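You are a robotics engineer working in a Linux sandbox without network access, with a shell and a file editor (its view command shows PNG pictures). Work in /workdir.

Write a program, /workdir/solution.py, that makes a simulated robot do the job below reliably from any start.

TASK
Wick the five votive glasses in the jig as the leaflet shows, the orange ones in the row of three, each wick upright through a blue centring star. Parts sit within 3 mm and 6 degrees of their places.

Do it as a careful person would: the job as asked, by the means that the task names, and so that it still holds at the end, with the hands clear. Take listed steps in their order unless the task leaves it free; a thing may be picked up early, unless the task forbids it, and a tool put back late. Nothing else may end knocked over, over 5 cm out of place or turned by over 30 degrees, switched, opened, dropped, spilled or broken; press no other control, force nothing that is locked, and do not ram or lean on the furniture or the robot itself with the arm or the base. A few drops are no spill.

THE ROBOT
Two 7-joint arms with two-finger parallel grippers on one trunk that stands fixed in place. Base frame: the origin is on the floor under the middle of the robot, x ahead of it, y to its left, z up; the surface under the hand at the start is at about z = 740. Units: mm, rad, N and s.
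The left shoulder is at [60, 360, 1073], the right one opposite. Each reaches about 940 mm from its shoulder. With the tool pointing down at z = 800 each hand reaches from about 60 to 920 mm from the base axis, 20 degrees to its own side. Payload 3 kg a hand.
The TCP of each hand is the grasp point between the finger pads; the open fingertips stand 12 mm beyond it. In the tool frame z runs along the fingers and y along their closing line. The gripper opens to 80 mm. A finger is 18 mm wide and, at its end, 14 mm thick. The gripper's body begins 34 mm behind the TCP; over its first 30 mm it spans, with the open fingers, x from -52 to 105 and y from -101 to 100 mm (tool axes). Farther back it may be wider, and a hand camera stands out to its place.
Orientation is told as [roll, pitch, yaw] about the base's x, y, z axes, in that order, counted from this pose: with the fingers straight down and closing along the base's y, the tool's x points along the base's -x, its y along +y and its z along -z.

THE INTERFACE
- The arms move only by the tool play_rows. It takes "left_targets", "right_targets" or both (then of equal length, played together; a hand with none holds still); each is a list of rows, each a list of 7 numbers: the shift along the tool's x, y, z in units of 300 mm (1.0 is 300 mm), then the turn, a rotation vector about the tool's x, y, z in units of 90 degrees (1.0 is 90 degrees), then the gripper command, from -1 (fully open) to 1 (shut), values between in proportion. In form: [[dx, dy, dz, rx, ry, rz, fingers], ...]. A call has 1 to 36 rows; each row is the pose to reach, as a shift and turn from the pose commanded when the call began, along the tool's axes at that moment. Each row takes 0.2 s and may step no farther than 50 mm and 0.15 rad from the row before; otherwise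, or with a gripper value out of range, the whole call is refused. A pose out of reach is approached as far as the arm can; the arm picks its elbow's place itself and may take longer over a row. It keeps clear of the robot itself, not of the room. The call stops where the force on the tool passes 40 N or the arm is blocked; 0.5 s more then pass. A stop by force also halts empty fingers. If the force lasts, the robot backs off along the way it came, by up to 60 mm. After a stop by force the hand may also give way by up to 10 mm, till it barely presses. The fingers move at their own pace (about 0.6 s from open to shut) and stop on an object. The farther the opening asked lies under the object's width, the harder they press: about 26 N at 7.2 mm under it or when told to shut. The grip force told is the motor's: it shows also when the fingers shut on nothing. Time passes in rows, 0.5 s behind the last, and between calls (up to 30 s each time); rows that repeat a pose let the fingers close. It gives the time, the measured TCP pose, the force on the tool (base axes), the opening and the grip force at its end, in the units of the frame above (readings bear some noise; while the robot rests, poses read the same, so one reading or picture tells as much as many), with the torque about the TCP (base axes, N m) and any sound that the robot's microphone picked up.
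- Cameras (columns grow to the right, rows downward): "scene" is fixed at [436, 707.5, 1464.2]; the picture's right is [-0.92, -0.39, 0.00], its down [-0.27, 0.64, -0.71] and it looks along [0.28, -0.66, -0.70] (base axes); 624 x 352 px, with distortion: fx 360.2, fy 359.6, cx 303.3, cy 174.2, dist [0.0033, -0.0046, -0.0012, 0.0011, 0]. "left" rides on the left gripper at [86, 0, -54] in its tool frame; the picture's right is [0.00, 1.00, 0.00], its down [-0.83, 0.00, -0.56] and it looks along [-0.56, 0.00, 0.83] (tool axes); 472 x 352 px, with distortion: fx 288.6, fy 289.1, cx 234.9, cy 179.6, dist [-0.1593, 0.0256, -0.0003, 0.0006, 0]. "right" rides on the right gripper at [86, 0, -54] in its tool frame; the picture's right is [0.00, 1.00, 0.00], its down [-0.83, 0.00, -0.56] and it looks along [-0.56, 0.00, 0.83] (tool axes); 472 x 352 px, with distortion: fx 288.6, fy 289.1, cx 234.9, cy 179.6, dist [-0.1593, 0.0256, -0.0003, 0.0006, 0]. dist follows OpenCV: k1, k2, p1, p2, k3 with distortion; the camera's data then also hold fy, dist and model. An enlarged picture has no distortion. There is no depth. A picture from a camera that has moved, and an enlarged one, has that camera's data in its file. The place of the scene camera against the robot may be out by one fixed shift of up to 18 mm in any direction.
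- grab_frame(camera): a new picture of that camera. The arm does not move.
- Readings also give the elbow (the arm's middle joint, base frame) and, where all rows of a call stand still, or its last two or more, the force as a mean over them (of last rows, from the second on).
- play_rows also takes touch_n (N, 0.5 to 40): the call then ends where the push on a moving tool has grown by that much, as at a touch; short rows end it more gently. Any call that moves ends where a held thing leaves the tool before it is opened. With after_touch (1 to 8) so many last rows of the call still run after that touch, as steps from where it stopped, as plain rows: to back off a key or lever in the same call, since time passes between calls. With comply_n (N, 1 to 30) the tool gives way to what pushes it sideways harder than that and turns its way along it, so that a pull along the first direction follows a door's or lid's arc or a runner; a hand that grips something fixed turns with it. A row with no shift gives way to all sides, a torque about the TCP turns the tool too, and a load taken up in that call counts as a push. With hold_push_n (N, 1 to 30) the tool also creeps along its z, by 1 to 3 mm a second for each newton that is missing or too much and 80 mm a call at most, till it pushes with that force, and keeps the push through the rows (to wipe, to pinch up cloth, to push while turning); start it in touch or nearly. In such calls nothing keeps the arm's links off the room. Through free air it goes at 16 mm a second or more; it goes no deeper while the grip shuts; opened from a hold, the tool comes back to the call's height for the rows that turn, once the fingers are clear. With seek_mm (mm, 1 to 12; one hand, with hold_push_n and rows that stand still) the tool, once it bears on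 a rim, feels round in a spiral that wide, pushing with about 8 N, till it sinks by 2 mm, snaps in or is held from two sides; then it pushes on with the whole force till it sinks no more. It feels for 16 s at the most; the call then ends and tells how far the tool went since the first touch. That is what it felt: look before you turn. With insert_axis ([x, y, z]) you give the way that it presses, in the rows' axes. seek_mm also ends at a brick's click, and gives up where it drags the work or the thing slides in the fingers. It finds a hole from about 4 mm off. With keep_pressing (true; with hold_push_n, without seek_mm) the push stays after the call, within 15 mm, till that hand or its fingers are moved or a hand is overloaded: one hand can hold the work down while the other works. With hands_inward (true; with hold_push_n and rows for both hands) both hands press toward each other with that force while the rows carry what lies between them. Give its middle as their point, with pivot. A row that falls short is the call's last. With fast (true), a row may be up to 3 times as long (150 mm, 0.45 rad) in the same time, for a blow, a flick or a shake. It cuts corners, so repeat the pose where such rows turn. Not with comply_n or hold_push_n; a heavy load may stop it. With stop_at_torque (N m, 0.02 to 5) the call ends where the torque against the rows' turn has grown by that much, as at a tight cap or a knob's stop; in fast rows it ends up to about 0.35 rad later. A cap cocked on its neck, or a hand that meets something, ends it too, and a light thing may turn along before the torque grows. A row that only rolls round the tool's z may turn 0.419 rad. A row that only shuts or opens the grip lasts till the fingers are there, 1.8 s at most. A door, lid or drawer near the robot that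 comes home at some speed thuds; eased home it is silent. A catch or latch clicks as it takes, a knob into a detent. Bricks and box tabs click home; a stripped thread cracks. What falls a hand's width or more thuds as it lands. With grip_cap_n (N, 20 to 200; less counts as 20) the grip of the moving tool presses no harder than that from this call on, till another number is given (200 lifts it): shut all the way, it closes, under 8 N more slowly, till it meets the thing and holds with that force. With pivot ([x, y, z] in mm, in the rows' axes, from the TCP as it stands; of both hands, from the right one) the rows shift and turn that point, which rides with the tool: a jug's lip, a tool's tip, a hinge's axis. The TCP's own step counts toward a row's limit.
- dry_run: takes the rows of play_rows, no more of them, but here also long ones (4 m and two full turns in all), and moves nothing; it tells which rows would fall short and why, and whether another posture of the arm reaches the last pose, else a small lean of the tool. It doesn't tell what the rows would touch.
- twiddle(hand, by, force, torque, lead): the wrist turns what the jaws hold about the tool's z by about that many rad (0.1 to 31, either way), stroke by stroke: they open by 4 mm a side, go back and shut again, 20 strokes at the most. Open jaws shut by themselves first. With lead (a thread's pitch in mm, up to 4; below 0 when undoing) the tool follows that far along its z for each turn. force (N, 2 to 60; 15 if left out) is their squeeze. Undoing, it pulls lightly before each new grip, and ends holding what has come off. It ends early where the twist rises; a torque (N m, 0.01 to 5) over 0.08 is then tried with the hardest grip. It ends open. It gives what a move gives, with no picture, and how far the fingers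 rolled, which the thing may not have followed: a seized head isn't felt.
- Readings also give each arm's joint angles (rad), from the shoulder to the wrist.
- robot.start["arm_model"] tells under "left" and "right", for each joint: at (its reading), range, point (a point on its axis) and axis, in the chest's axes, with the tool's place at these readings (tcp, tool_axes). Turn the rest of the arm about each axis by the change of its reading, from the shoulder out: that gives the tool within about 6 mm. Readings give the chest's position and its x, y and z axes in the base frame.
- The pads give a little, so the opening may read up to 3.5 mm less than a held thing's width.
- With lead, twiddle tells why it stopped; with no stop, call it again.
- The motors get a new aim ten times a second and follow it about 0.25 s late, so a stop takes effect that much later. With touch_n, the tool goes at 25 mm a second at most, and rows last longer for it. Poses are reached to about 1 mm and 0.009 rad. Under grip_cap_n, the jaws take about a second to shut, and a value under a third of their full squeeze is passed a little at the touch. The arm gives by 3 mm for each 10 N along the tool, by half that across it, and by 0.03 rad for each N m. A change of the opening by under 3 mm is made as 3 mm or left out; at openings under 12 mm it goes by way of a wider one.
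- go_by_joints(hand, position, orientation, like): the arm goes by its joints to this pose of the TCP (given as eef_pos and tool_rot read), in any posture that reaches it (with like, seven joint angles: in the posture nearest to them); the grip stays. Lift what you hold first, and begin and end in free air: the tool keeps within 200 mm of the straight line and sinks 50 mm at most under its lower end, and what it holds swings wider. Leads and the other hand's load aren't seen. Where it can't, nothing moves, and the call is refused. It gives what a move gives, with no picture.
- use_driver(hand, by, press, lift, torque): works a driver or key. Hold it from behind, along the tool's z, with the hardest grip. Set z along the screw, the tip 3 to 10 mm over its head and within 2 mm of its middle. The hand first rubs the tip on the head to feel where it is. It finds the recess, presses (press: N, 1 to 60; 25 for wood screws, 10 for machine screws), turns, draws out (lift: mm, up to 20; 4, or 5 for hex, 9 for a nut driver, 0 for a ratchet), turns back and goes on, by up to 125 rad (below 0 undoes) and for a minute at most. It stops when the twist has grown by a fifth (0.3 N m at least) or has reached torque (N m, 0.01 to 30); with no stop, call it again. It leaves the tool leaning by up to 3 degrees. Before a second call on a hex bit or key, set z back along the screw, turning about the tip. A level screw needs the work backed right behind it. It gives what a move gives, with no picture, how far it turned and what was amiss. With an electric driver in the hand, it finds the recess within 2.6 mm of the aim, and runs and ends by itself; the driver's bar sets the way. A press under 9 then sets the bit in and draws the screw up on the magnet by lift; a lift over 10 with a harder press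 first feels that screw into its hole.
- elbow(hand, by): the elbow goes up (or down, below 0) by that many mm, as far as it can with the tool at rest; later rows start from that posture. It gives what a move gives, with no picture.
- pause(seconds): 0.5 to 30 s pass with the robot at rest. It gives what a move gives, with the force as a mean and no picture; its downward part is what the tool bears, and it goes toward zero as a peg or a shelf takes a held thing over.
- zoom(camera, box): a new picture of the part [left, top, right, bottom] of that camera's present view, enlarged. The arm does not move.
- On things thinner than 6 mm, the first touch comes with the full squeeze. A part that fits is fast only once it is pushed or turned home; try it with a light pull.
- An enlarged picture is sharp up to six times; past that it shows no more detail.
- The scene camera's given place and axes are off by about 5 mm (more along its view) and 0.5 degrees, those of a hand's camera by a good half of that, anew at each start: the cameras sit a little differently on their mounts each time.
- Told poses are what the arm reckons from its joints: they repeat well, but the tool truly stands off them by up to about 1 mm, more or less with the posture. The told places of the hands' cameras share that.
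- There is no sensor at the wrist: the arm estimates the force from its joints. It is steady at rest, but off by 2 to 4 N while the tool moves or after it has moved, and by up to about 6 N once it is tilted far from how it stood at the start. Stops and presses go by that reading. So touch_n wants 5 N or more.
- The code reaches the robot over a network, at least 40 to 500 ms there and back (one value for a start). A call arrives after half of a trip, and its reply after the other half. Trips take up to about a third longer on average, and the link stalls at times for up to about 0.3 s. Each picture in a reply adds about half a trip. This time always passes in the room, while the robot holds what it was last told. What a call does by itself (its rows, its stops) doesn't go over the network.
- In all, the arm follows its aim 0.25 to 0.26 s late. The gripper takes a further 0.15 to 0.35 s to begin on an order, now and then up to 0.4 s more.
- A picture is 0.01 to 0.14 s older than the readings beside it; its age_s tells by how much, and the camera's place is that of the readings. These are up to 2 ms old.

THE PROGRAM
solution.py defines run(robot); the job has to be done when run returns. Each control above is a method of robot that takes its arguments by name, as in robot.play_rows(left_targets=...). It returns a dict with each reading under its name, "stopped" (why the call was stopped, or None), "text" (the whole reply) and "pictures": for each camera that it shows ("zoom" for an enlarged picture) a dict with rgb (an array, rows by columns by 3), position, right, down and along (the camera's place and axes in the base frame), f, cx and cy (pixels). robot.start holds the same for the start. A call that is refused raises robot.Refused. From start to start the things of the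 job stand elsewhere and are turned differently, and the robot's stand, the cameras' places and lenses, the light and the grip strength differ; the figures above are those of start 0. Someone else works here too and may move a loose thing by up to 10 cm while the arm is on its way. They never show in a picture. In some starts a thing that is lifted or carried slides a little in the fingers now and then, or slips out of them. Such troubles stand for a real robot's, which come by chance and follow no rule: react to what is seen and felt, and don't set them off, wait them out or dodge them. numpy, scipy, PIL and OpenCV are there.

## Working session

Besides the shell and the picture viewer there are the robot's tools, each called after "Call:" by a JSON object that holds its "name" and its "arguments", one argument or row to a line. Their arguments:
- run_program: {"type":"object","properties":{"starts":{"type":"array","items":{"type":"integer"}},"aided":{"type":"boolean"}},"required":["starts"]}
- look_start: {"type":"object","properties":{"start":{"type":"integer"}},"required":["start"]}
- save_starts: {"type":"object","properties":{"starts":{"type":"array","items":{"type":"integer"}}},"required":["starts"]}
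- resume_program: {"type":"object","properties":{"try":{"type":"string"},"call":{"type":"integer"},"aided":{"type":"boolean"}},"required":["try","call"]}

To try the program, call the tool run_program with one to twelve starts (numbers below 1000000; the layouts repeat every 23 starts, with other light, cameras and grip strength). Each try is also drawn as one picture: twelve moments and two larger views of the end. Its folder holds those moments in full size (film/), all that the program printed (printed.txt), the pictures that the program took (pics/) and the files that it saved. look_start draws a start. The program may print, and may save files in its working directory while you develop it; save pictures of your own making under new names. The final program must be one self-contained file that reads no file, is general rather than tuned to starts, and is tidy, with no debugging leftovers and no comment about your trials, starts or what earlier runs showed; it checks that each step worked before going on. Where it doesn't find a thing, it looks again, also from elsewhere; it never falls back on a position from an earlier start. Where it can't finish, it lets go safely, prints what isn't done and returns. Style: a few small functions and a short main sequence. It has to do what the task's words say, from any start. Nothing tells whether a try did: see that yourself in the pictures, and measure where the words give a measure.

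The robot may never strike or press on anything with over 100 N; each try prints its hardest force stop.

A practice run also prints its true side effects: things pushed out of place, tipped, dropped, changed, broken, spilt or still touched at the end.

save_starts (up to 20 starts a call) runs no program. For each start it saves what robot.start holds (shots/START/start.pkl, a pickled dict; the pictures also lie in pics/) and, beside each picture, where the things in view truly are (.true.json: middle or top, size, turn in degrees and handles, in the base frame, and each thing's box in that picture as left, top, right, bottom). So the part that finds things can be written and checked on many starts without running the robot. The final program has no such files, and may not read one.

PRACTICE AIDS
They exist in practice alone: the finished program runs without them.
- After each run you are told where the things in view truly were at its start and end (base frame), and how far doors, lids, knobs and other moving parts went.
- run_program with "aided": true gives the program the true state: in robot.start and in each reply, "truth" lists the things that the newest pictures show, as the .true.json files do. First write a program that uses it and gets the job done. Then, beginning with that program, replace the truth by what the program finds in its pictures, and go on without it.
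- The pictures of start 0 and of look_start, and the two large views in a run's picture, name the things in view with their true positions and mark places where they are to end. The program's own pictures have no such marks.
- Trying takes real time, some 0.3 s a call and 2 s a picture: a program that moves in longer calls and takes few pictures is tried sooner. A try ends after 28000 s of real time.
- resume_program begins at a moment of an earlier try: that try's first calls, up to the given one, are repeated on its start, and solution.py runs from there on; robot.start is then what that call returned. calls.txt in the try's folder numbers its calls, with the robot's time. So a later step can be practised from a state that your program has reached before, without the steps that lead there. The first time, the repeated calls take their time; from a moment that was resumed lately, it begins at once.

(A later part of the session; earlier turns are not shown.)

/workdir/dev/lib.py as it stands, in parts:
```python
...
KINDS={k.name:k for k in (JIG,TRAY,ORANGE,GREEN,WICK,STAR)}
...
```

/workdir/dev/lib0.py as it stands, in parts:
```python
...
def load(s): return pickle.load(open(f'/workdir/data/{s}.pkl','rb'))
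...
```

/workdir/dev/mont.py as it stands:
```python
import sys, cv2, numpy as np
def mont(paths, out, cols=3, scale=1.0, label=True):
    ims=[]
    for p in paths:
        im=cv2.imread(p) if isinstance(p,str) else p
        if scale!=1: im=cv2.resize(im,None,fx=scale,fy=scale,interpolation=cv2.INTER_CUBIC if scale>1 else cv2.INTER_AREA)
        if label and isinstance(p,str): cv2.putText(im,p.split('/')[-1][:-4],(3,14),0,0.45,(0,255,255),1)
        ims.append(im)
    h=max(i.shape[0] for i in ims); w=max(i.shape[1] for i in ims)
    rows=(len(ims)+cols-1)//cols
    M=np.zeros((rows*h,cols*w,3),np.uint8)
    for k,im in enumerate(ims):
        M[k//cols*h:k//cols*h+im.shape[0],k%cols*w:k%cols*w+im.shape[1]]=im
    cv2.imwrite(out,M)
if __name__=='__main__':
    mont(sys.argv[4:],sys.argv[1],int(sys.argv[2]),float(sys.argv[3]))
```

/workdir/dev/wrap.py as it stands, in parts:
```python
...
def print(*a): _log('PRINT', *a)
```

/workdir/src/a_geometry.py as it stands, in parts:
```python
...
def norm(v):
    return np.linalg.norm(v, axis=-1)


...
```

View /tmp/a.png

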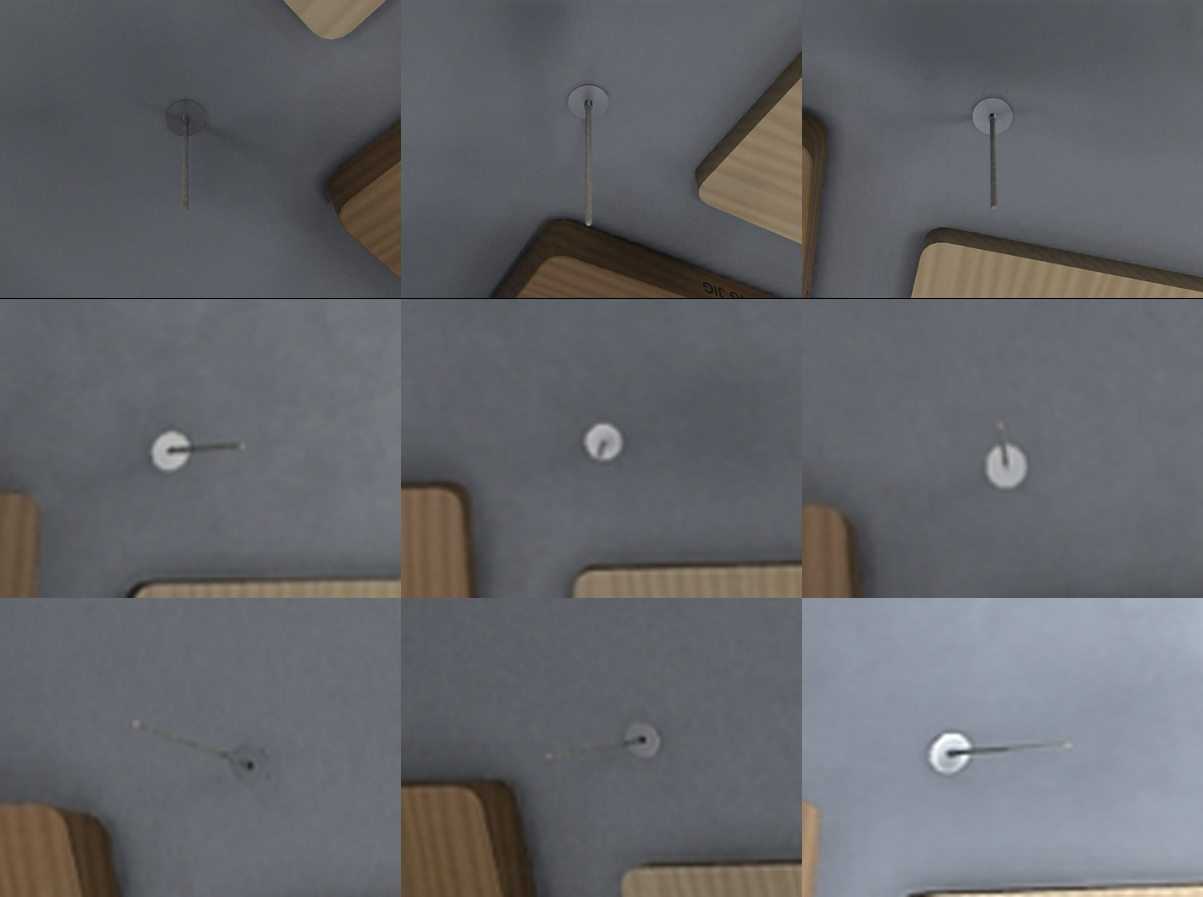

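```bash
cd /workdir/dev; cat > t23.py <<'E'
from lib import *
import collections
d=collections.defaultdict(list)
for run in sorted(glob.glob('/workdir/runs/01[67]_*')):
    D=pickle.load(open(run+'/data.pkl','rb'))
    for e in D['ev']:
        if e['fn']!='recognise' or len(e['views'])==2 and D['views'][e['views'][0]]['f']>400: continue
        close=D['views'][e['views'][0]]['f']>400
        k=KINDS[e['kind']]; mid=e['p']+e['R'][:,2]*k.height/2
        T=[t for i in e['views'] for t in D['views'][i]['truth'] or [] if {'wick':'votive wick'}.get(k.name,k.name.split()[-1]) in t['name']]
        t=min(T,key=lambda t:norm(t['centre']-mid)) if T else None
        dist=norm(t['centre']-mid) if t else 999
        injig=t and (abs(t['centre'][2]-{'wick':803,'star':820}.get(k.name,786))<1.5)
        c='false' if dist>25 else 'jig' if injig else 'true' if dist<8 else 'off'
        d[close,k.name,c].append(e['q'])
        if c=='off' or (c=='true' and e['q']<(0.6 if close else 0.4)): print(run[-11:],close,k.name,c,mid.round(),t['centre'],t['tilt'],round(e['q'],2))
for k,v in sorted(d.items()): print(k,len(v),np.percentile(v,[0,5,50,95,100]))
E
python3 t23.py | tail -60
```

```text
/016_start1 False green glass off [667. 563. 774.] [657.0, 545.0, 777.0] 27 0.21
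/016_start1 False green glass true [657. 543. 780.] [657.0, 545.0, 777.0] 27 0.33
/016_start1 False orange glass off [824. 330. 776.] [808.0, 323.0, 784.0] 0 0.37
/016_start1 False green glass off [664. 562. 778.] [657.0, 545.0, 777.0] 27 0.16
/016_start1 True wick true [439. 240. 782.] [439.0, 240.0, 781.0] 0 0.58
/016_start7 False orange glass true [826. 505. 782.] [825.0, 503.0, 784.0] 0 0.38
/016_start7 False orange glass off [788. 350. 805.] [787.0, 362.0, 784.0] 0 0.22
/016_start7 False green glass true [528.  94. 790.] [527.0, 93.0, 789.0] 9 0.22
/016_start7 False star true [628. -77. 762.] [623.0, -79.0, 763.0] 10 0.39
/017_start0 False orange glass off [859. 193. 766.] [852.0, 193.0, 777.0] 54 0.3
/017_start0 False orange glass off [863. 421. 780.] [852.0, 423.0, 784.0] 0 0.38
/017_start0 False orange glass off [757. 242. 784.] [741.0, 241.0, 784.0] 0 0.22
/017_start0 False orange glass off [860. 183. 770.] [852.0, 193.0, 777.0] 54 0.18
/017_start0 False orange glass true [853. 193. 779.] [852.0, 193.0, 777.0] 54 0.32
/017_start0 False orange glass true [853. 194. 775.] [852.0, 193.0, 777.0] 54 0.34
/017_start0 False green glass off [458. -74. 775.] [460.0, -61.0, 770.0] 0 0.24
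/017_start0 True wick true [459. 241. 781.] [460.0, 241.0, 781.0] 0 0.56
/017_start0 True wick true [539. 241. 781.] [539.0, 241.0, 781.0] 0 0.47
017_start10 False green glass off [792. 362. 787.] [777.0, 359.0, 784.0] 0 0.25
017_start10 False orange glass off [749. 559. 765.] [741.0, 544.0, 777.0] 25 0.24
017_start10 False orange glass true [785. 446. 783.] [779.0, 446.0, 784.0] 0 0.35
017_start11 False orange glass off [853. 443. 784.] [842.0, 432.0, 784.0] 0 0.35
017_start11 False green glass true [574. 273. 771.] [574.0, 272.0, 770.0] 0 0.38
017_start12 False green glass off [767. 369. 784.] [759.0, 366.0, 784.0] 0 0.28
017_start12 False green glass true [762. 368. 785.] [759.0, 366.0, 784.0] 0 0.4
/017_start2 False wick off [ 745. -254.  791.] [758.0, -271.0, 792.0] 0 0.21
/017_start5 False green glass off [681. 525. 790.] [677.0, 514.0, 784.0] 0 0.35
/017_start5 False wick off [ 793. -249.  789.] [808.0, -267.0, 792.0] 0 0.16
/017_start7 False orange glass off [794. 354. 788.] [787.0, 362.0, 784.0] 0 0.23
/017_start7 False green glass off [717. 608. 775.] [707.0, 594.0, 770.0] 0 0.26
/017_start7 False star true [628. -76. 763.] [623.0, -79.0, 763.0] 10 0.38
/017_start7 True green glass true [521.  22. 771.] [521.0, 22.0, 770.0] 0 0.46
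/017_start7 False green glass off [712. 608. 775.] [707.0, 594.0, 770.0] 0 0.28
/017_start7 True wick true [460. 221. 783.] [461.0, 220.0, 781.0] 0 0.56
/017_start8 False green glass true [773. 467. 786.] [770.0, 462.0, 784.0] 0 0.39
(False, 'green glass', 'false') 5 [0.07 0.08 0.13 0.19 0.21]
(False, 'green glass', 'jig') 22 [0.05 0.12 0.25 0.43 0.49]
(False, 'green glass', 'off') 8 [0.16 0.18 0.25 0.33 0.35]
(False, 'green glass', 'true') 64 [0.22 0.39 0.54 0.66 0.71]
(False, 'orange glass', 'false') 20 [0.06 0.1  0.2  0.27 0.29]
(False, 'orange glass', 'jig') 61 [0.09 0.13 0.24 0.38 0.43]
(False, 'orange glass', 'off') 9 [0.18 0.2  0.24 0.37 0.38]
(False, 'orange glass', 'true') 65 [0.32 0.39 0.55 0.68 0.77]
(False, 'star', 'true') 172 [0.38 0.43 0.5  0.61 0.66]
(False, 'wick', 'false') 160 [0.05 0.08 0.16 0.34 0.4 ]
(False, 'wick', 'jig') 47 [0.15 0.21 0.52 0.64 0.71]
(False, 'wick', 'off') 2 [0.16 0.16 0.19 0.21 0.21]
(False, 'wick', 'true') 116 [0.51 0.54 0.64 0.74 0.8 ]
(True, 'green glass', 'jig') 3 [0.66 0.67 0.81 0.85 0.85]
(True, 'green glass', 'true') 43 [0.46 0.63 0.84 0.96 0.98]
(True, 'orange glass', 'true') 46 [0.64 0.7  0.9  0.97 0.98]
(True, 'star', 'jig') 2 [0.83 0.83 0.86 0.89 0.89]
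(True, 'star', 'true') 57 [0.74 0.76 0.95 0.98 0.99]
(True, 'wick', 'true') 66 [0.47 0.6  0.84 0.97 0.99]
```

```bash
cd /workdir; ls; ls src dev; wc -l src/*.py; cat dev/mk.sh; cat dev/wrap.py
```

```text
__pycache__
data
dev
pics
runs
shots
solution.py
src
start0
dev:
base0.py
cal1.py
cal2.py
cal3.py
cal4.py
collect.py
e1.py
e2.py
e3.py
e4.py
ed.py
fk.py
holds.py
lg
lib.py
lib0.py
meas.py
mk.sh
mont.py
shape0.py
show.py
sm
t1.py
t10.py
t11.py
t12.py
t13.py
t14.py
t15.py
t16.py
t17.py
t18.py
t19.py
t2.py
t20.py
t21.py
t22.py
t22b.py
t23.py
t3.py
t4.py
t5.py
t6.py
t7.py
t8.py
t9.py
wrap.py

src:
a_geometry.py
b_parts.py
c_vision.py
d_finding.py
e_hand.py
f_planning.py
g_bench.py
h_job.py
  119 src/a_geometry.py
   58 src/b_parts.py
  188 src/c_vision.py
  101 src/d_finding.py
  123 src/e_hand.py
  113 src/f_planning.py
  165 src/g_bench.py
  198 src/h_job.py
 1065 total
#!/bin/sh
cd /workdir; cat src/*.py > solution.py; [ "$1" = final ] || cat dev/wrap.py $1 >> solution.py; python3 -m py_compile solution.py && wc -l solution.py


# ==== development wrapper
import pickle as _pk, time as _time, traceback as _tb
np.set_printoptions(precision=2, suppress=True, linewidth=220)
_CMD = {}; _ERR = []; _LOG = None; _VIEWS = []; _EV = []; _TRUTH = []; _N = [0]; _T = [0]
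def _log(*a):
    _LOG.write(f'[{_N[0]} {_T[0]:.0f}s] ' + ' '.join(str(x) for x in a) + '\n'); _LOG.flush()
def _ps(p):
    return f'{np.round(p.p,1)} ax{np.round(p.axis,3)*100} yaw{np.degrees(np.arctan2(p.R[1,0],p.R[0,0])):.1f}'
class _Spy:
    def __init__(s, r): s.r = r; s.start = r.start; s.Refused = r.Refused
    def __getattr__(s, n):
        def f(**k):
            o = getattr(s.r, n)(**k); _N[0] += 1; _T[0] = o.get('t', _T[0])
            if n == 'zoom': _TRUTH.append(o.get('truth'))
            else:
                side = k.get('hand') or ('left' if 'left_targets' in k else 'right')
                opt = {a: b for a, b in k.items() if 'targets' not in a}
                if side + '_eef_pos' in o:
                    now = Pose(np.array(o[side + '_eef_pos']), Rotation.from_euler('xyz', o[side + '_tool_rot']).as_matrix() @ POINTING_DOWN)
                    if n == 'play_rows' and not o['stopped'] and side in _CMD:
                        row = np.array(k[side + '_targets'][-1]); _CMD[side] = _CMD[side].nudged(np.r_[row[:3] * 300, row[3:6] * np.pi / 2])
                    elif n == 'go_by_joints': _CMD[side] = Pose(np.array(k['position']), Rotation.from_euler('xyz', k['orientation']).as_matrix() @ POINTING_DOWN); opt = ''
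                    else: _CMD[side] = now
                    _ERR.append((side, n, *(now.p - _CMD[side].p), o[side + '_elbow'][1]))
                    _log('   .', n[:4], side[0], len(k.get(side + '_targets', [])), o[side + '_eef_pos'], np.degrees(o[side + '_tool_rot']).round(0), 'w', o[side + '_width'], 'F', o[side + '_ft_force'], 'q', np.round(o[side + '_joint angles'], 1), opt or '', ('STOP ' + str(o['stopped'])) if o['stopped'] else '')
                ex = [l for l in o['text'].split('\n') if not any(l.startswith(x) for x in ('t:', 'left_', 'right_', 'right joints', 'left joints', 'chest', 'truth')) and l.strip()]
                if any(w in o['text'].lower() for w in ('sound', 'heard', 'thud', 'click', 'short')) or False: _log('   text:', ex)
            return o
        return f
_vi = View.__init__
def _vinit(self, hand, picture):
    _vi(self, hand, picture); self.id = len(_VIEWS)
    _VIEWS.append(dict(side=hand.side, p=hand.pose.p, R=hand.pose.R, width=hand.width, f=picture['f'], cx=picture['cx'], cy=picture['cy'], png=cv2.imencode('.png', picture['rgb'])[1], call=_N[0], truth=_TRUTH[-1] if _TRUTH else None))
View.__init__ = _vinit
_depth = [0]
def _hook(name):
    f = globals()[name]
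    def g(views, kind, start, *a, **k):
        _depth[0] += 1
        try: o = f(views, kind, start, *a, **k)
        finally: _depth[0] -= 1
        if not _depth[0]:
            first = start[0] if isinstance(start, list) else start
            _EV.append(dict(fn=name, views=[v.id for v in views], kind=kind.name, p0=first.p, R0=first.R, p=o[0].p, R=o[0].R, q=o[1], call=_N[0]))
            _log(f'  {name}#{len(_EV)-1}', kind.name, 'v', [v.id for v in views], _ps(o[0]), 'd', np.round(o[0].p - first.p, 1), f'q{o[1]:.2f}', _vs(kind, o[0]) if name == 'recognise' and o[1] > 0.4 else '')
        return o
    globals()[name] = g
_hook('fit'); _hook('recognise')
def _trace(name, show):
    f = globals()[name]
    def g(*a, **k):
        _log(name.upper(), show(*a, **k))
        try: return f(*a, **k)
        except Trouble as e: _log('!! TROUBLE in', name, e); raise
    globals()[name] = g
_trace('advance', lambda b, s, c, *a: f'slot {s} count {c}')
_trace('pick', lambda b, h, p, g: f'{h.side} {p.kind.name} {_ps(p.pose)} tool {_ps(p.pose @ g)} theta {180-g.tilt:.0f}')
_trace('put', lambda b, h, g, *a: f'{h.side} {len(g.p)} goals {_ps(g[0])}')
_trace('recover', lambda b, *a: '')
_rec = recover; _NREC = [0]
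def recover(*a):
    _NREC[0] += 1
    if _NREC[0] > _MAXREC: raise RuntimeError('too many recoveries')
    return _rec(*a)
_MAXREC = 6
_cl = check_load
def check_load(hand, *a):
    before = hand.load.pose; o = _cl(hand, *a); after = hand.load.pose
    _log('HOLD', hand.load.kind.name, 'foot moved', np.round(after.p - before.p, 1), 'turn', np.degrees(Rotation.from_matrix(after.R @ before.R.T).as_rotvec()).round(1), _vs(hand.load.kind, hand.pose @ after), 'prior', _vs(hand.load.kind, hand.pose @ before)); hand.load.pose = before; return o
def _vs(kind, pose):
    mid = pose.carry(np.array([[0, 5.4 * (kind is STAR), kind.height / 2]]))
    if kind is STAR: mid = np.array([pose.carry(np.array([[0, 5.4, 10.5]]) @ R.T)[0] for R in yawed(THIRDS)])
    c = [(norm(m - t['centre']), m - t['centre'], t) for t in (_TRUTH[-1] or []) for m in mid if kind.name.split()[-1] in t['name'] and (kind is not WICK or 'star' not in t['name']) and 'jig' not in t['name']]
    if not c: return ''
    _, d, t = min(c, key=lambda x: x[0])
    return f"err {np.round(d,1)} tilt {pose.tilt:.1f}/{t['tilt']}" + (f" spin {np.degrees(wrap(np.arctan2(pose.R[1,0],pose.R[0,0])-np.radians(t['yaw']),THIRDS[1])):.1f}" if kind is STAR else '')
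_bi = Bench.__init__; _B = []
def _binit(self, robot): _bi(self, robot); _B.append(self)
Bench.__init__ = _binit
_run = run
def run(robot):
    global _LOG
    _LOG = open('log.txt', 'w'); t0 = _time.process_time()
    try: _run(_Spy(robot))
    except Exception: _log('CRASH', _tb.format_exc()); print('CRASH', _tb.format_exc()[-120:])
    _log('END cpu', round(_time.process_time() - t0), 'min elbow', min(e[-1] for e in _ERR))
    _pk.dump(dict(err=_ERR, views=_VIEWS, ev=_EV, hands={h.side: dict(grey=h.grey, mp=h.mount.p, mR=h.mount.R, tp=h.told_mount.p, tR=h.told_mount.R, jig=h.jig and (h.jig.p, h.jig.R)) for h in _B[0].hands}), open('data.pkl', 'wb'))
def print(*a): _log('PRINT', *a)
```

```bash
cd /workdir; cat src/a_*.py src/b_*.py src/c_*.py
```

```text
import contextlib
import itertools
from dataclasses import dataclass, replace
from functools import cached_property

import cv2
import numpy as np
from scipy import ndimage, optimize
from scipy.spatial.transform import Rotation

UP = np.array([0.0, 0.0, 1.0])
POINTING_DOWN = np.diag([-1.0, 1.0, -1.0])
TABLE, BOARD = 740.0, 754.0


class Trouble(Exception):
    """A step did not go as planned."""


# ---------------------------------------------------------------- geometry

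def norm(v):
    return np.linalg.norm(v, axis=-1)


def unit(v):
    v = np.asarray(v, float)
    return v / np.maximum(norm(v), 1e-9)[..., None]


def dot(a, b):
    return np.sum(a * b, axis=-1)


def turn(vector):
    """Rotation matrices from rotation vectors."""
    vector = np.array(vector, float)
    return Rotation.from_rotvec(vector.reshape(-1, 3)).as_matrix().reshape(vector.shape + (3,))


def yawed(angle):
    return turn(np.multiply.outer(angle, UP))


def swing(a, b):
    """The shortest rotation vector that takes direction a to direction b."""
    axis = np.cross(a, b) + [1e-8, 0, 0]
    return unit(axis) * np.arctan2(norm(axis), dot(a, b))[..., None]


def wrap(angle, period=2 * np.pi):
    return (angle + period / 2) % period - period / 2


def grid(*axes):
    """All combinations of the values, as one flat array per axis."""
    return [a.ravel() for a in np.meshgrid(*axes, indexing="ij")]


def circle(radius, z, count=32):
    angle = np.arange(count) * 2 * np.pi / count
    return np.c_[radius * np.cos(angle), radius * np.sin(angle), np.full(count, float(z))]


def block(xs, ys, zs):
    return np.stack(grid(xs, ys, zs), axis=1).astype(float)


@dataclass
class Pose:
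    """A position p and axes R; both may have leading dimensions to hold many poses."""
    p: np.ndarray
    R: np.ndarray

    def __matmul__(self, other):
        return Pose(self.p + (self.R @ other.p[..., None])[..., 0], self.R @ other.R)

    def __getitem__(self, index):
        return Pose(self.p[index], self.R[index])

    def inverse(self):
        back = np.swapaxes(self.R, -1, -2)
        return Pose(-(back @ self.p[..., None])[..., 0], back)

    def carry(self, points):
        return self.p[..., None, :] + points @ np.swapaxes(self.R, -1, -2)

    def shifted(self, shift):
        return Pose(self.p + shift, self.R)

    def nudged(self, step):
        """Shifted by step[:3] and turned by step[3:], along and about its own axes."""
        return self @ Pose(np.asarray(step[:3], float), turn(step[3:]))

    @property
    def axis(self):
        return self.R[..., 2]

    @property
    def tilt(self):
        return np.degrees(np.arccos(np.clip(self.axis[..., 2], -1, 1)))


def hand_axes(yaw, pitch=0.0):
    """Tool axes pointing down; a positive pitch points the fingers away from the camera's side."""
    return yawed(yaw) @ turn(np.multiply.outer(pitch, [0.0, -1.0, 0.0])) @ POINTING_DOWN


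def blend(start, goal, shares, long_way=False):
    """Tool poses along a straight line; lean and yaw change separately."""
    leans = [swing(-UP, pose.axis) for pose in (start, goal)]
    levelled = [turn(-lean) @ pose.R @ POINTING_DOWN for lean, pose in zip(leans, (start, goal))]
    first, last = (np.arctan2(R[1, 0], R[0, 0]) for R in levelled)
    change = wrap(last - first)
    change -= long_way * np.copysign(2 * np.pi, change)
    share = np.asarray(shares)[:, None]
    lean = turn(leans[0] + share * (leans[1] - leans[0]))
    return Pose(start.p + share * (goal.p - start.p), lean @ hand_axes(first + share[:, 0] * change))



# ---------------------------------------------------------------- the things

def slab(length, width, bottom, top, corner=13.5):
    outline = circle(corner, bottom)
    outline[:, :2] += np.sign(outline[:, :2] + 1e-9) * [length / 2 - corner, width / 2 - corner]
    return np.r_[outline, outline + (top - bottom) * UP]


def cylinder(radius, bottom, top):
    return np.r_[circle(radius, bottom), circle(radius, top)]


def star_pieces():
    arm = block([-4, 4], [0, 28.8], [7, 10])
    foot = np.r_[block([-4, 4], [25.8, 28.8], [7]), block([-4, 4], [27.6, 28.8], [0])]
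    return [cylinder(9, 7, 21)] + [piece @ R.T for R in yawed(THIRDS) for piece in (arm, foot)]


@dataclass(eq=False)
class Kind:
    """A sort of thing. Its frame has the origin in the middle of its foot, with z up."""
    name: str
    colour: str             # the picture layer in which it stands out
    pieces: list            # its convex pieces
    height: float
    radius: float = 0.0
    tone: tuple = (0, 0)    # the range of that layer that counts as its colour
    width: float = 0.0      # across the place where it is gripped
    opening: float = 0.0    # of the fingers when they go round it
    grips: tuple = ()       # heights at which it may be gripped
    seat: float = 0.0       # height of its foot when it is in the jig
    sag: float = 0.0        # how far it can slide down in the fingers and still be held


THIRDS = np.radians([0, 120, 240])
JIG = Kind("jig", "warm", [slab(280, 160, 4.5, 29.7)], 30, tone=(0.48, 0.8))
TRAY = Kind("board", "warm", [slab(280, 240, 3, 14)], 14, tone=(0.17, 9))
ORANGE = Kind("orange glass", "orange", [np.r_[circle(23.3, 0), cylinder(24.8, 1.6, 59.8)]], 60, 25, (0.52, 9), 50, 72, (42, 30, 18), 756.5, 28)
GREEN = replace(ORANGE, name="green glass", colour="green", tone=(0.12, 9))
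WICK = Kind("wick", "warm", [cylinder(10, 0, 2), cylinder(1.1, 2, 82)], 82, 10, (-0.15, 0.15), 2.2, 24, (74,), 763, 18)
STAR = Kind("star", "blue", star_pieces(), 21, 29, (0.3, 9), 18, 36, (24.5,), 810, 8)
GLASSES = (ORANGE, GREEN)

POCKETS = np.array([[-94, 36, 0], [0, 36, 0], [94, 36, 0], [-47, -40, 0], [47, -40, 0]], float)
POCKET_COLOURS = (ORANGE, ORANGE, ORANGE, GREEN, GREEN)


@dataclass(eq=False)
class Part:
    kind: Kind
    pose: Pose
    seen_by: object = None  # the hand that has measured it from close by

    @property
    def middle(self):
        return self.pose.p + self.pose.axis * self.kind.height / 2


# ---------------------------------------------------------------- seeing

FINGER = np.r_[block([-10, 10], [-1, 15], [13, -8]), block([-14, 14], [5, 45], [-30])]
QUARTER_TURN = np.array([[0.0, -1.0], [1.0, 0.0]])
ANYHOW = np.eye(6)
ON_THE_LEVEL = ANYHOW[[0, 1, 5]]
NOT_AT_ALL = ANYHOW[:0]


class View:
    """An undistorted picture, with the pose of the hand that took it. The fingers are blanked out."""

    def __init__(self, hand, picture):
        self.hand, self.tool = hand, hand.pose
        self.f, self.centre = picture["f"], np.array([picture["cx"], picture["cy"]])
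        self.raw = np.log(cv2.GaussianBlur(picture["rgb"].astype(np.float32), (0, 0), 0.7) + 3)
        for side in (-1, 1):
            finger = self.project(self.tool.carry((FINGER + [0, hand.width / 2, 0]) * [1, side, 1]))
            cv2.fillConvexPoly(self.raw, cv2.convexHull(finger.astype(np.int32)), [np.nan] * 3)

    @cached_property
    def layers(self):
        red, green, blue = np.moveaxis(self.raw - self.hand.grey, -1, 0)
        r, b = red - green, blue - green
        return {"light": green, "all": np.dstack([green, 2 * r, 2 * b]), "warm": r - b,
                "orange": np.clip(np.minimum(1.5 * r, -3 * b), 0, 0.66),
                "green": np.clip(np.minimum(-1.5 * r - 0.6 * b, -2 * b), -0.3, 0.25),
                "blue": np.minimum(b - r, -3 * r)}

    @property
    def camera(self):
        return self.tool @ self.hand.mount

    def project(self, points):
        local = self.camera.inverse().carry(points)
        return local[..., :2] / np.maximum(local[..., 2:], 1) * self.f + self.centre

    def scale(self, points):
        """Pixels to a millimetre at these points."""
        return self.f / np.maximum(dot(points - self.camera.p, self.camera.axis), 20)


def sample(image, pixels):
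    """The image's values at the pixels; NaN outside it."""
    flat = pixels.reshape(-1, 2).astype(np.float32)
    rows = np.resize(flat, (len(flat) // 1000 + 1, 1000, 2))
    values = cv2.remap(image, rows, None, cv2.INTER_LINEAR, borderValue=[np.nan] * 3)
    return values.reshape(-1, *image.shape[2:])[:len(flat)].reshape(pixels.shape[:-1] + image.shape[2:])


def agreed(values, share=0.5):
    """A quantile over the views (first axis) that leaves out those that do not see the place."""
    seen = np.isfinite(values).sum(axis=0)
    rank = np.floor(share * np.maximum(seen - 1, 0)).astype(int)
    return np.take_along_axis(np.sort(values, axis=0), rank[None], axis=0)[0], seen


def falling(image):
    """A gauge for edges across which the image's value falls."""
    return lambda pixels, normals: sample(image, pixels - normals) - sample(image, pixels + normals)


def contrast(image):
    """A gauge for edges of any colours."""
    return lambda pixels, normals: norm(falling(image)(pixels, normals)) / 2


def ridge(image, half_width, pale=False):
    """A gauge for thin lines that differ from what lies on both sides. A pale line is no more colourful than its sides."""
    def gauge(pixels, normals):
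        middle, left, right = (sample(image, pixels + side * normals * half_width) for side in (0, -1, 1))
        strength = np.minimum(norm(middle - left), norm(middle - right)) * np.maximum(dot(unit(middle - left), unit(middle - right)), 0)
        return 0.6 ** pale * strength * (pale * norm(middle[..., 1:]) < np.minimum(norm(left[..., 1:]), norm(right[..., 1:])) + 0.12)
    return gauge


def silhouette(view, pose, pieces):
    """Model points along the outline of some convex pieces, with their outward normals in the picture."""
    cover, points, normals = np.zeros(view.raw.shape[:2], np.float32), [], []
    for piece in pieces:
        pixels = view.project(pose.carry(piece))
        hull = cv2.convexHull(pixels.astype(np.float32), returnPoints=False)[:, 0]
        cv2.fillConvexPoly(cover, np.round(pixels[hull] * 16).astype(np.int32), 1, shift=4)
        hull = np.append(hull, hull[0])
        sides = np.diff(pixels[hull], axis=0)
        along = np.r_[0, np.cumsum(norm(sides))]
        place = np.interp(np.arange(0, along[-1] - 0.1, max(4, along[-1] / 300)), along, np.arange(len(hull)))
        side, share = place.astype(int), place[:, None] % 1
        points.append(piece[hull[side]] * (1 - share) + piece[hull[side + 1]] * share)
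        normals.append(unit(sides[side]) @ QUARTER_TURN)
    points, normals = np.concatenate(points), np.concatenate(normals)
    outside = sample(cover, view.project(pose.carry(points)) + 2.5 * normals) < 0.1
    return points[outside], normals[outside]


def across(view, pose, points, tangents):
    """Normals in the picture of a model curve."""
    return unit(view.project(pose.carry(points + tangents)) - view.project(pose.carry(points))) @ QUARTER_TURN


def ring(view, pose, radius, z, centre=(0, 0, 0)):
    points = circle(radius, z, 48)
    return points + centre, across(view, pose, points + centre, np.cross(UP, points) * 0.01)


def features(view, kind, pose):
    """What shows of a thing: groups of model points, their normals, and a gauge for such an edge."""
    if kind is WICK:
        stem, tip = np.outer(np.arange(8, 81, 0.5), UP), np.outer([82] * 12, UP)
        stem = stem[(stem[:, 2] > 68) | ~(sample(view.layers["blue"], view.project(pose.carry(stem))) > STAR.tone[0])]
        yield stem, across(view, pose, stem, UP), ridge(view.layers["all"], 1.3 * view.scale(pose.p) + 1.5, pale=True)
        yield tip, across(view, pose, tip, UP) @ QUARTER_TURN, contrast(view.layers["all"])
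        yield *ring(view, pose, 10, 2), contrast(view.layers["all"])
        return
    points, normals = silhouette(view, pose, kind.pieces)
    sunk = kind in GLASSES and norm(view.hand.jig.carry(POCKETS) + 17 * UP - pose.p).min() < 20
    shown = points[:, 2] > (45 if sunk else -1)
    yield points[shown], normals[shown], falling(view.layers[kind.colour])
    if sunk:
        yield *ring(view, pose, 23.6, 59.5), ridge(view.layers["all"], 1.8 * view.scale(pose.p + 60 * pose.axis))
    if kind is JIG:
        eye = pose.inverse().carry(view.camera.p[None])[0]
        for pocket, (z, way) in itertools.product(POCKETS, ((28.3, 1), (17.2, -1))):
            points, normals = ring(view, pose, 25.25, z, pocket)
            wall_shows = dot(points - eye, unit((points - pocket) * [1, 1, 0])) / eye[2] * view.scale(pose.p) > 0.35
            yield points[wall_shows], way * normals[wall_shows], falling(view.layers["light"])


def trace(view, kind, pose, reach):
    """Search across the model's edges. Gives the points that have a match, their normals, the matching pixels,
    and the number of points that the picture covers."""
    span = max(reach * view.scale(pose.p), 2)
    steps = np.linspace(-span, span, 33)
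    found, covered = [], 0
    for points, normals, gauge in features(view, kind, pose):
        pixels = view.project(pose.carry(points))[:, None] + steps[:, None] * normals[:, None]
        response = gauge(pixels, normals[:, None])
        covered += np.isfinite(response[:, 16]).sum()
        best = np.argmax(np.nan_to_num(response) * np.exp(-0.4 * (steps / span) ** 2), axis=1)
        rows = np.arange(len(points))
        match = np.isfinite(response[:, 16]) & (response[rows, best] > 0.04)
        found.append(np.c_[points, normals, pixels[rows, best]][match])
    found = np.concatenate(found)
    return found[:, :3], found[:, 3:5], found[:, 5:], covered


def fit(views, kind, pose, reaches=(6, 3, 1.5, 1), freedom=ANYHOW, calibrate=False):
    """Fit a thing's edges to the views, and give its pose and the share of its edges that were confirmed.
    The rows of freedom are the shifts and turns that it may make. With calibrate, the camera's mount is fitted too."""
    hand, middle = views[0].hand, UP * kind.height / 2
    lever = np.repeat([1, 1 / max(kind.height, kind.radius, 100 * calibrate)], 3)
    for reach in reaches:
        traces = [trace(view, kind, pose, reach) for view in views]
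        scales = [view.scale(pose.p) for view in views]
        mount = hand.mount

        def moved(x):
            step = x[:len(freedom)] @ freedom * lever
            R = turn(step[3:]) @ pose.R
            if calibrate:
                hand.mount = mount.nudged(x[-6:] * lever)
            return Pose(pose.p + (pose.R - R) @ middle + step[:3], R)

        def misses(x):
            trial = moved(x)
            return np.concatenate([dot(view.project(trial.carry(points)) - pixels, normals) / scale
                                   for view, scale, (points, normals, pixels, _) in zip(views, scales, traces)] + [0.1 * x])

        result = optimize.least_squares(misses, np.zeros(len(freedom) + 6 * calibrate), loss="cauchy",
                                        f_scale=reach / 3, ftol=1e-3, max_nfev=12)
        pose = moved(result.x)
    confirmed = np.sum(np.abs(result.fun[:len(result.fun) - len(result.x)]) < 0.6 * reaches[-1])
    return pose, confirmed / max(sum(t[3] for t in traces), 60)


def mouth_evidence(views, pose):
    """How clearly a glass's inner rim and inner floor show, inside its outline, where this pose would put them."""
    total = 0.0
    for view, (radius, z) in itertools.product(views, ((22.5, 60), (21.3, 11))):
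        points, normals = ring(view, pose, radius, z)
        pixels, scale = view.project(pose.carry(points)), view.scale(pose.p)
        outline = cv2.convexHull(view.project(pose.carry(ORANGE.pieces[0])).astype(np.float32))
        inside = np.array([cv2.pointPolygonTest(outline, tuple(pixel), True) > 2 * scale for pixel in pixels])
        steps = np.nan_to_num(falling(view.layers["all"])(pixels, normals * scale)) * inside[:, None]
        total += np.minimum(norm(ndimage.median_filter(steps, size=(9, 1), mode="wrap")), 0.15).mean()
    return total
```

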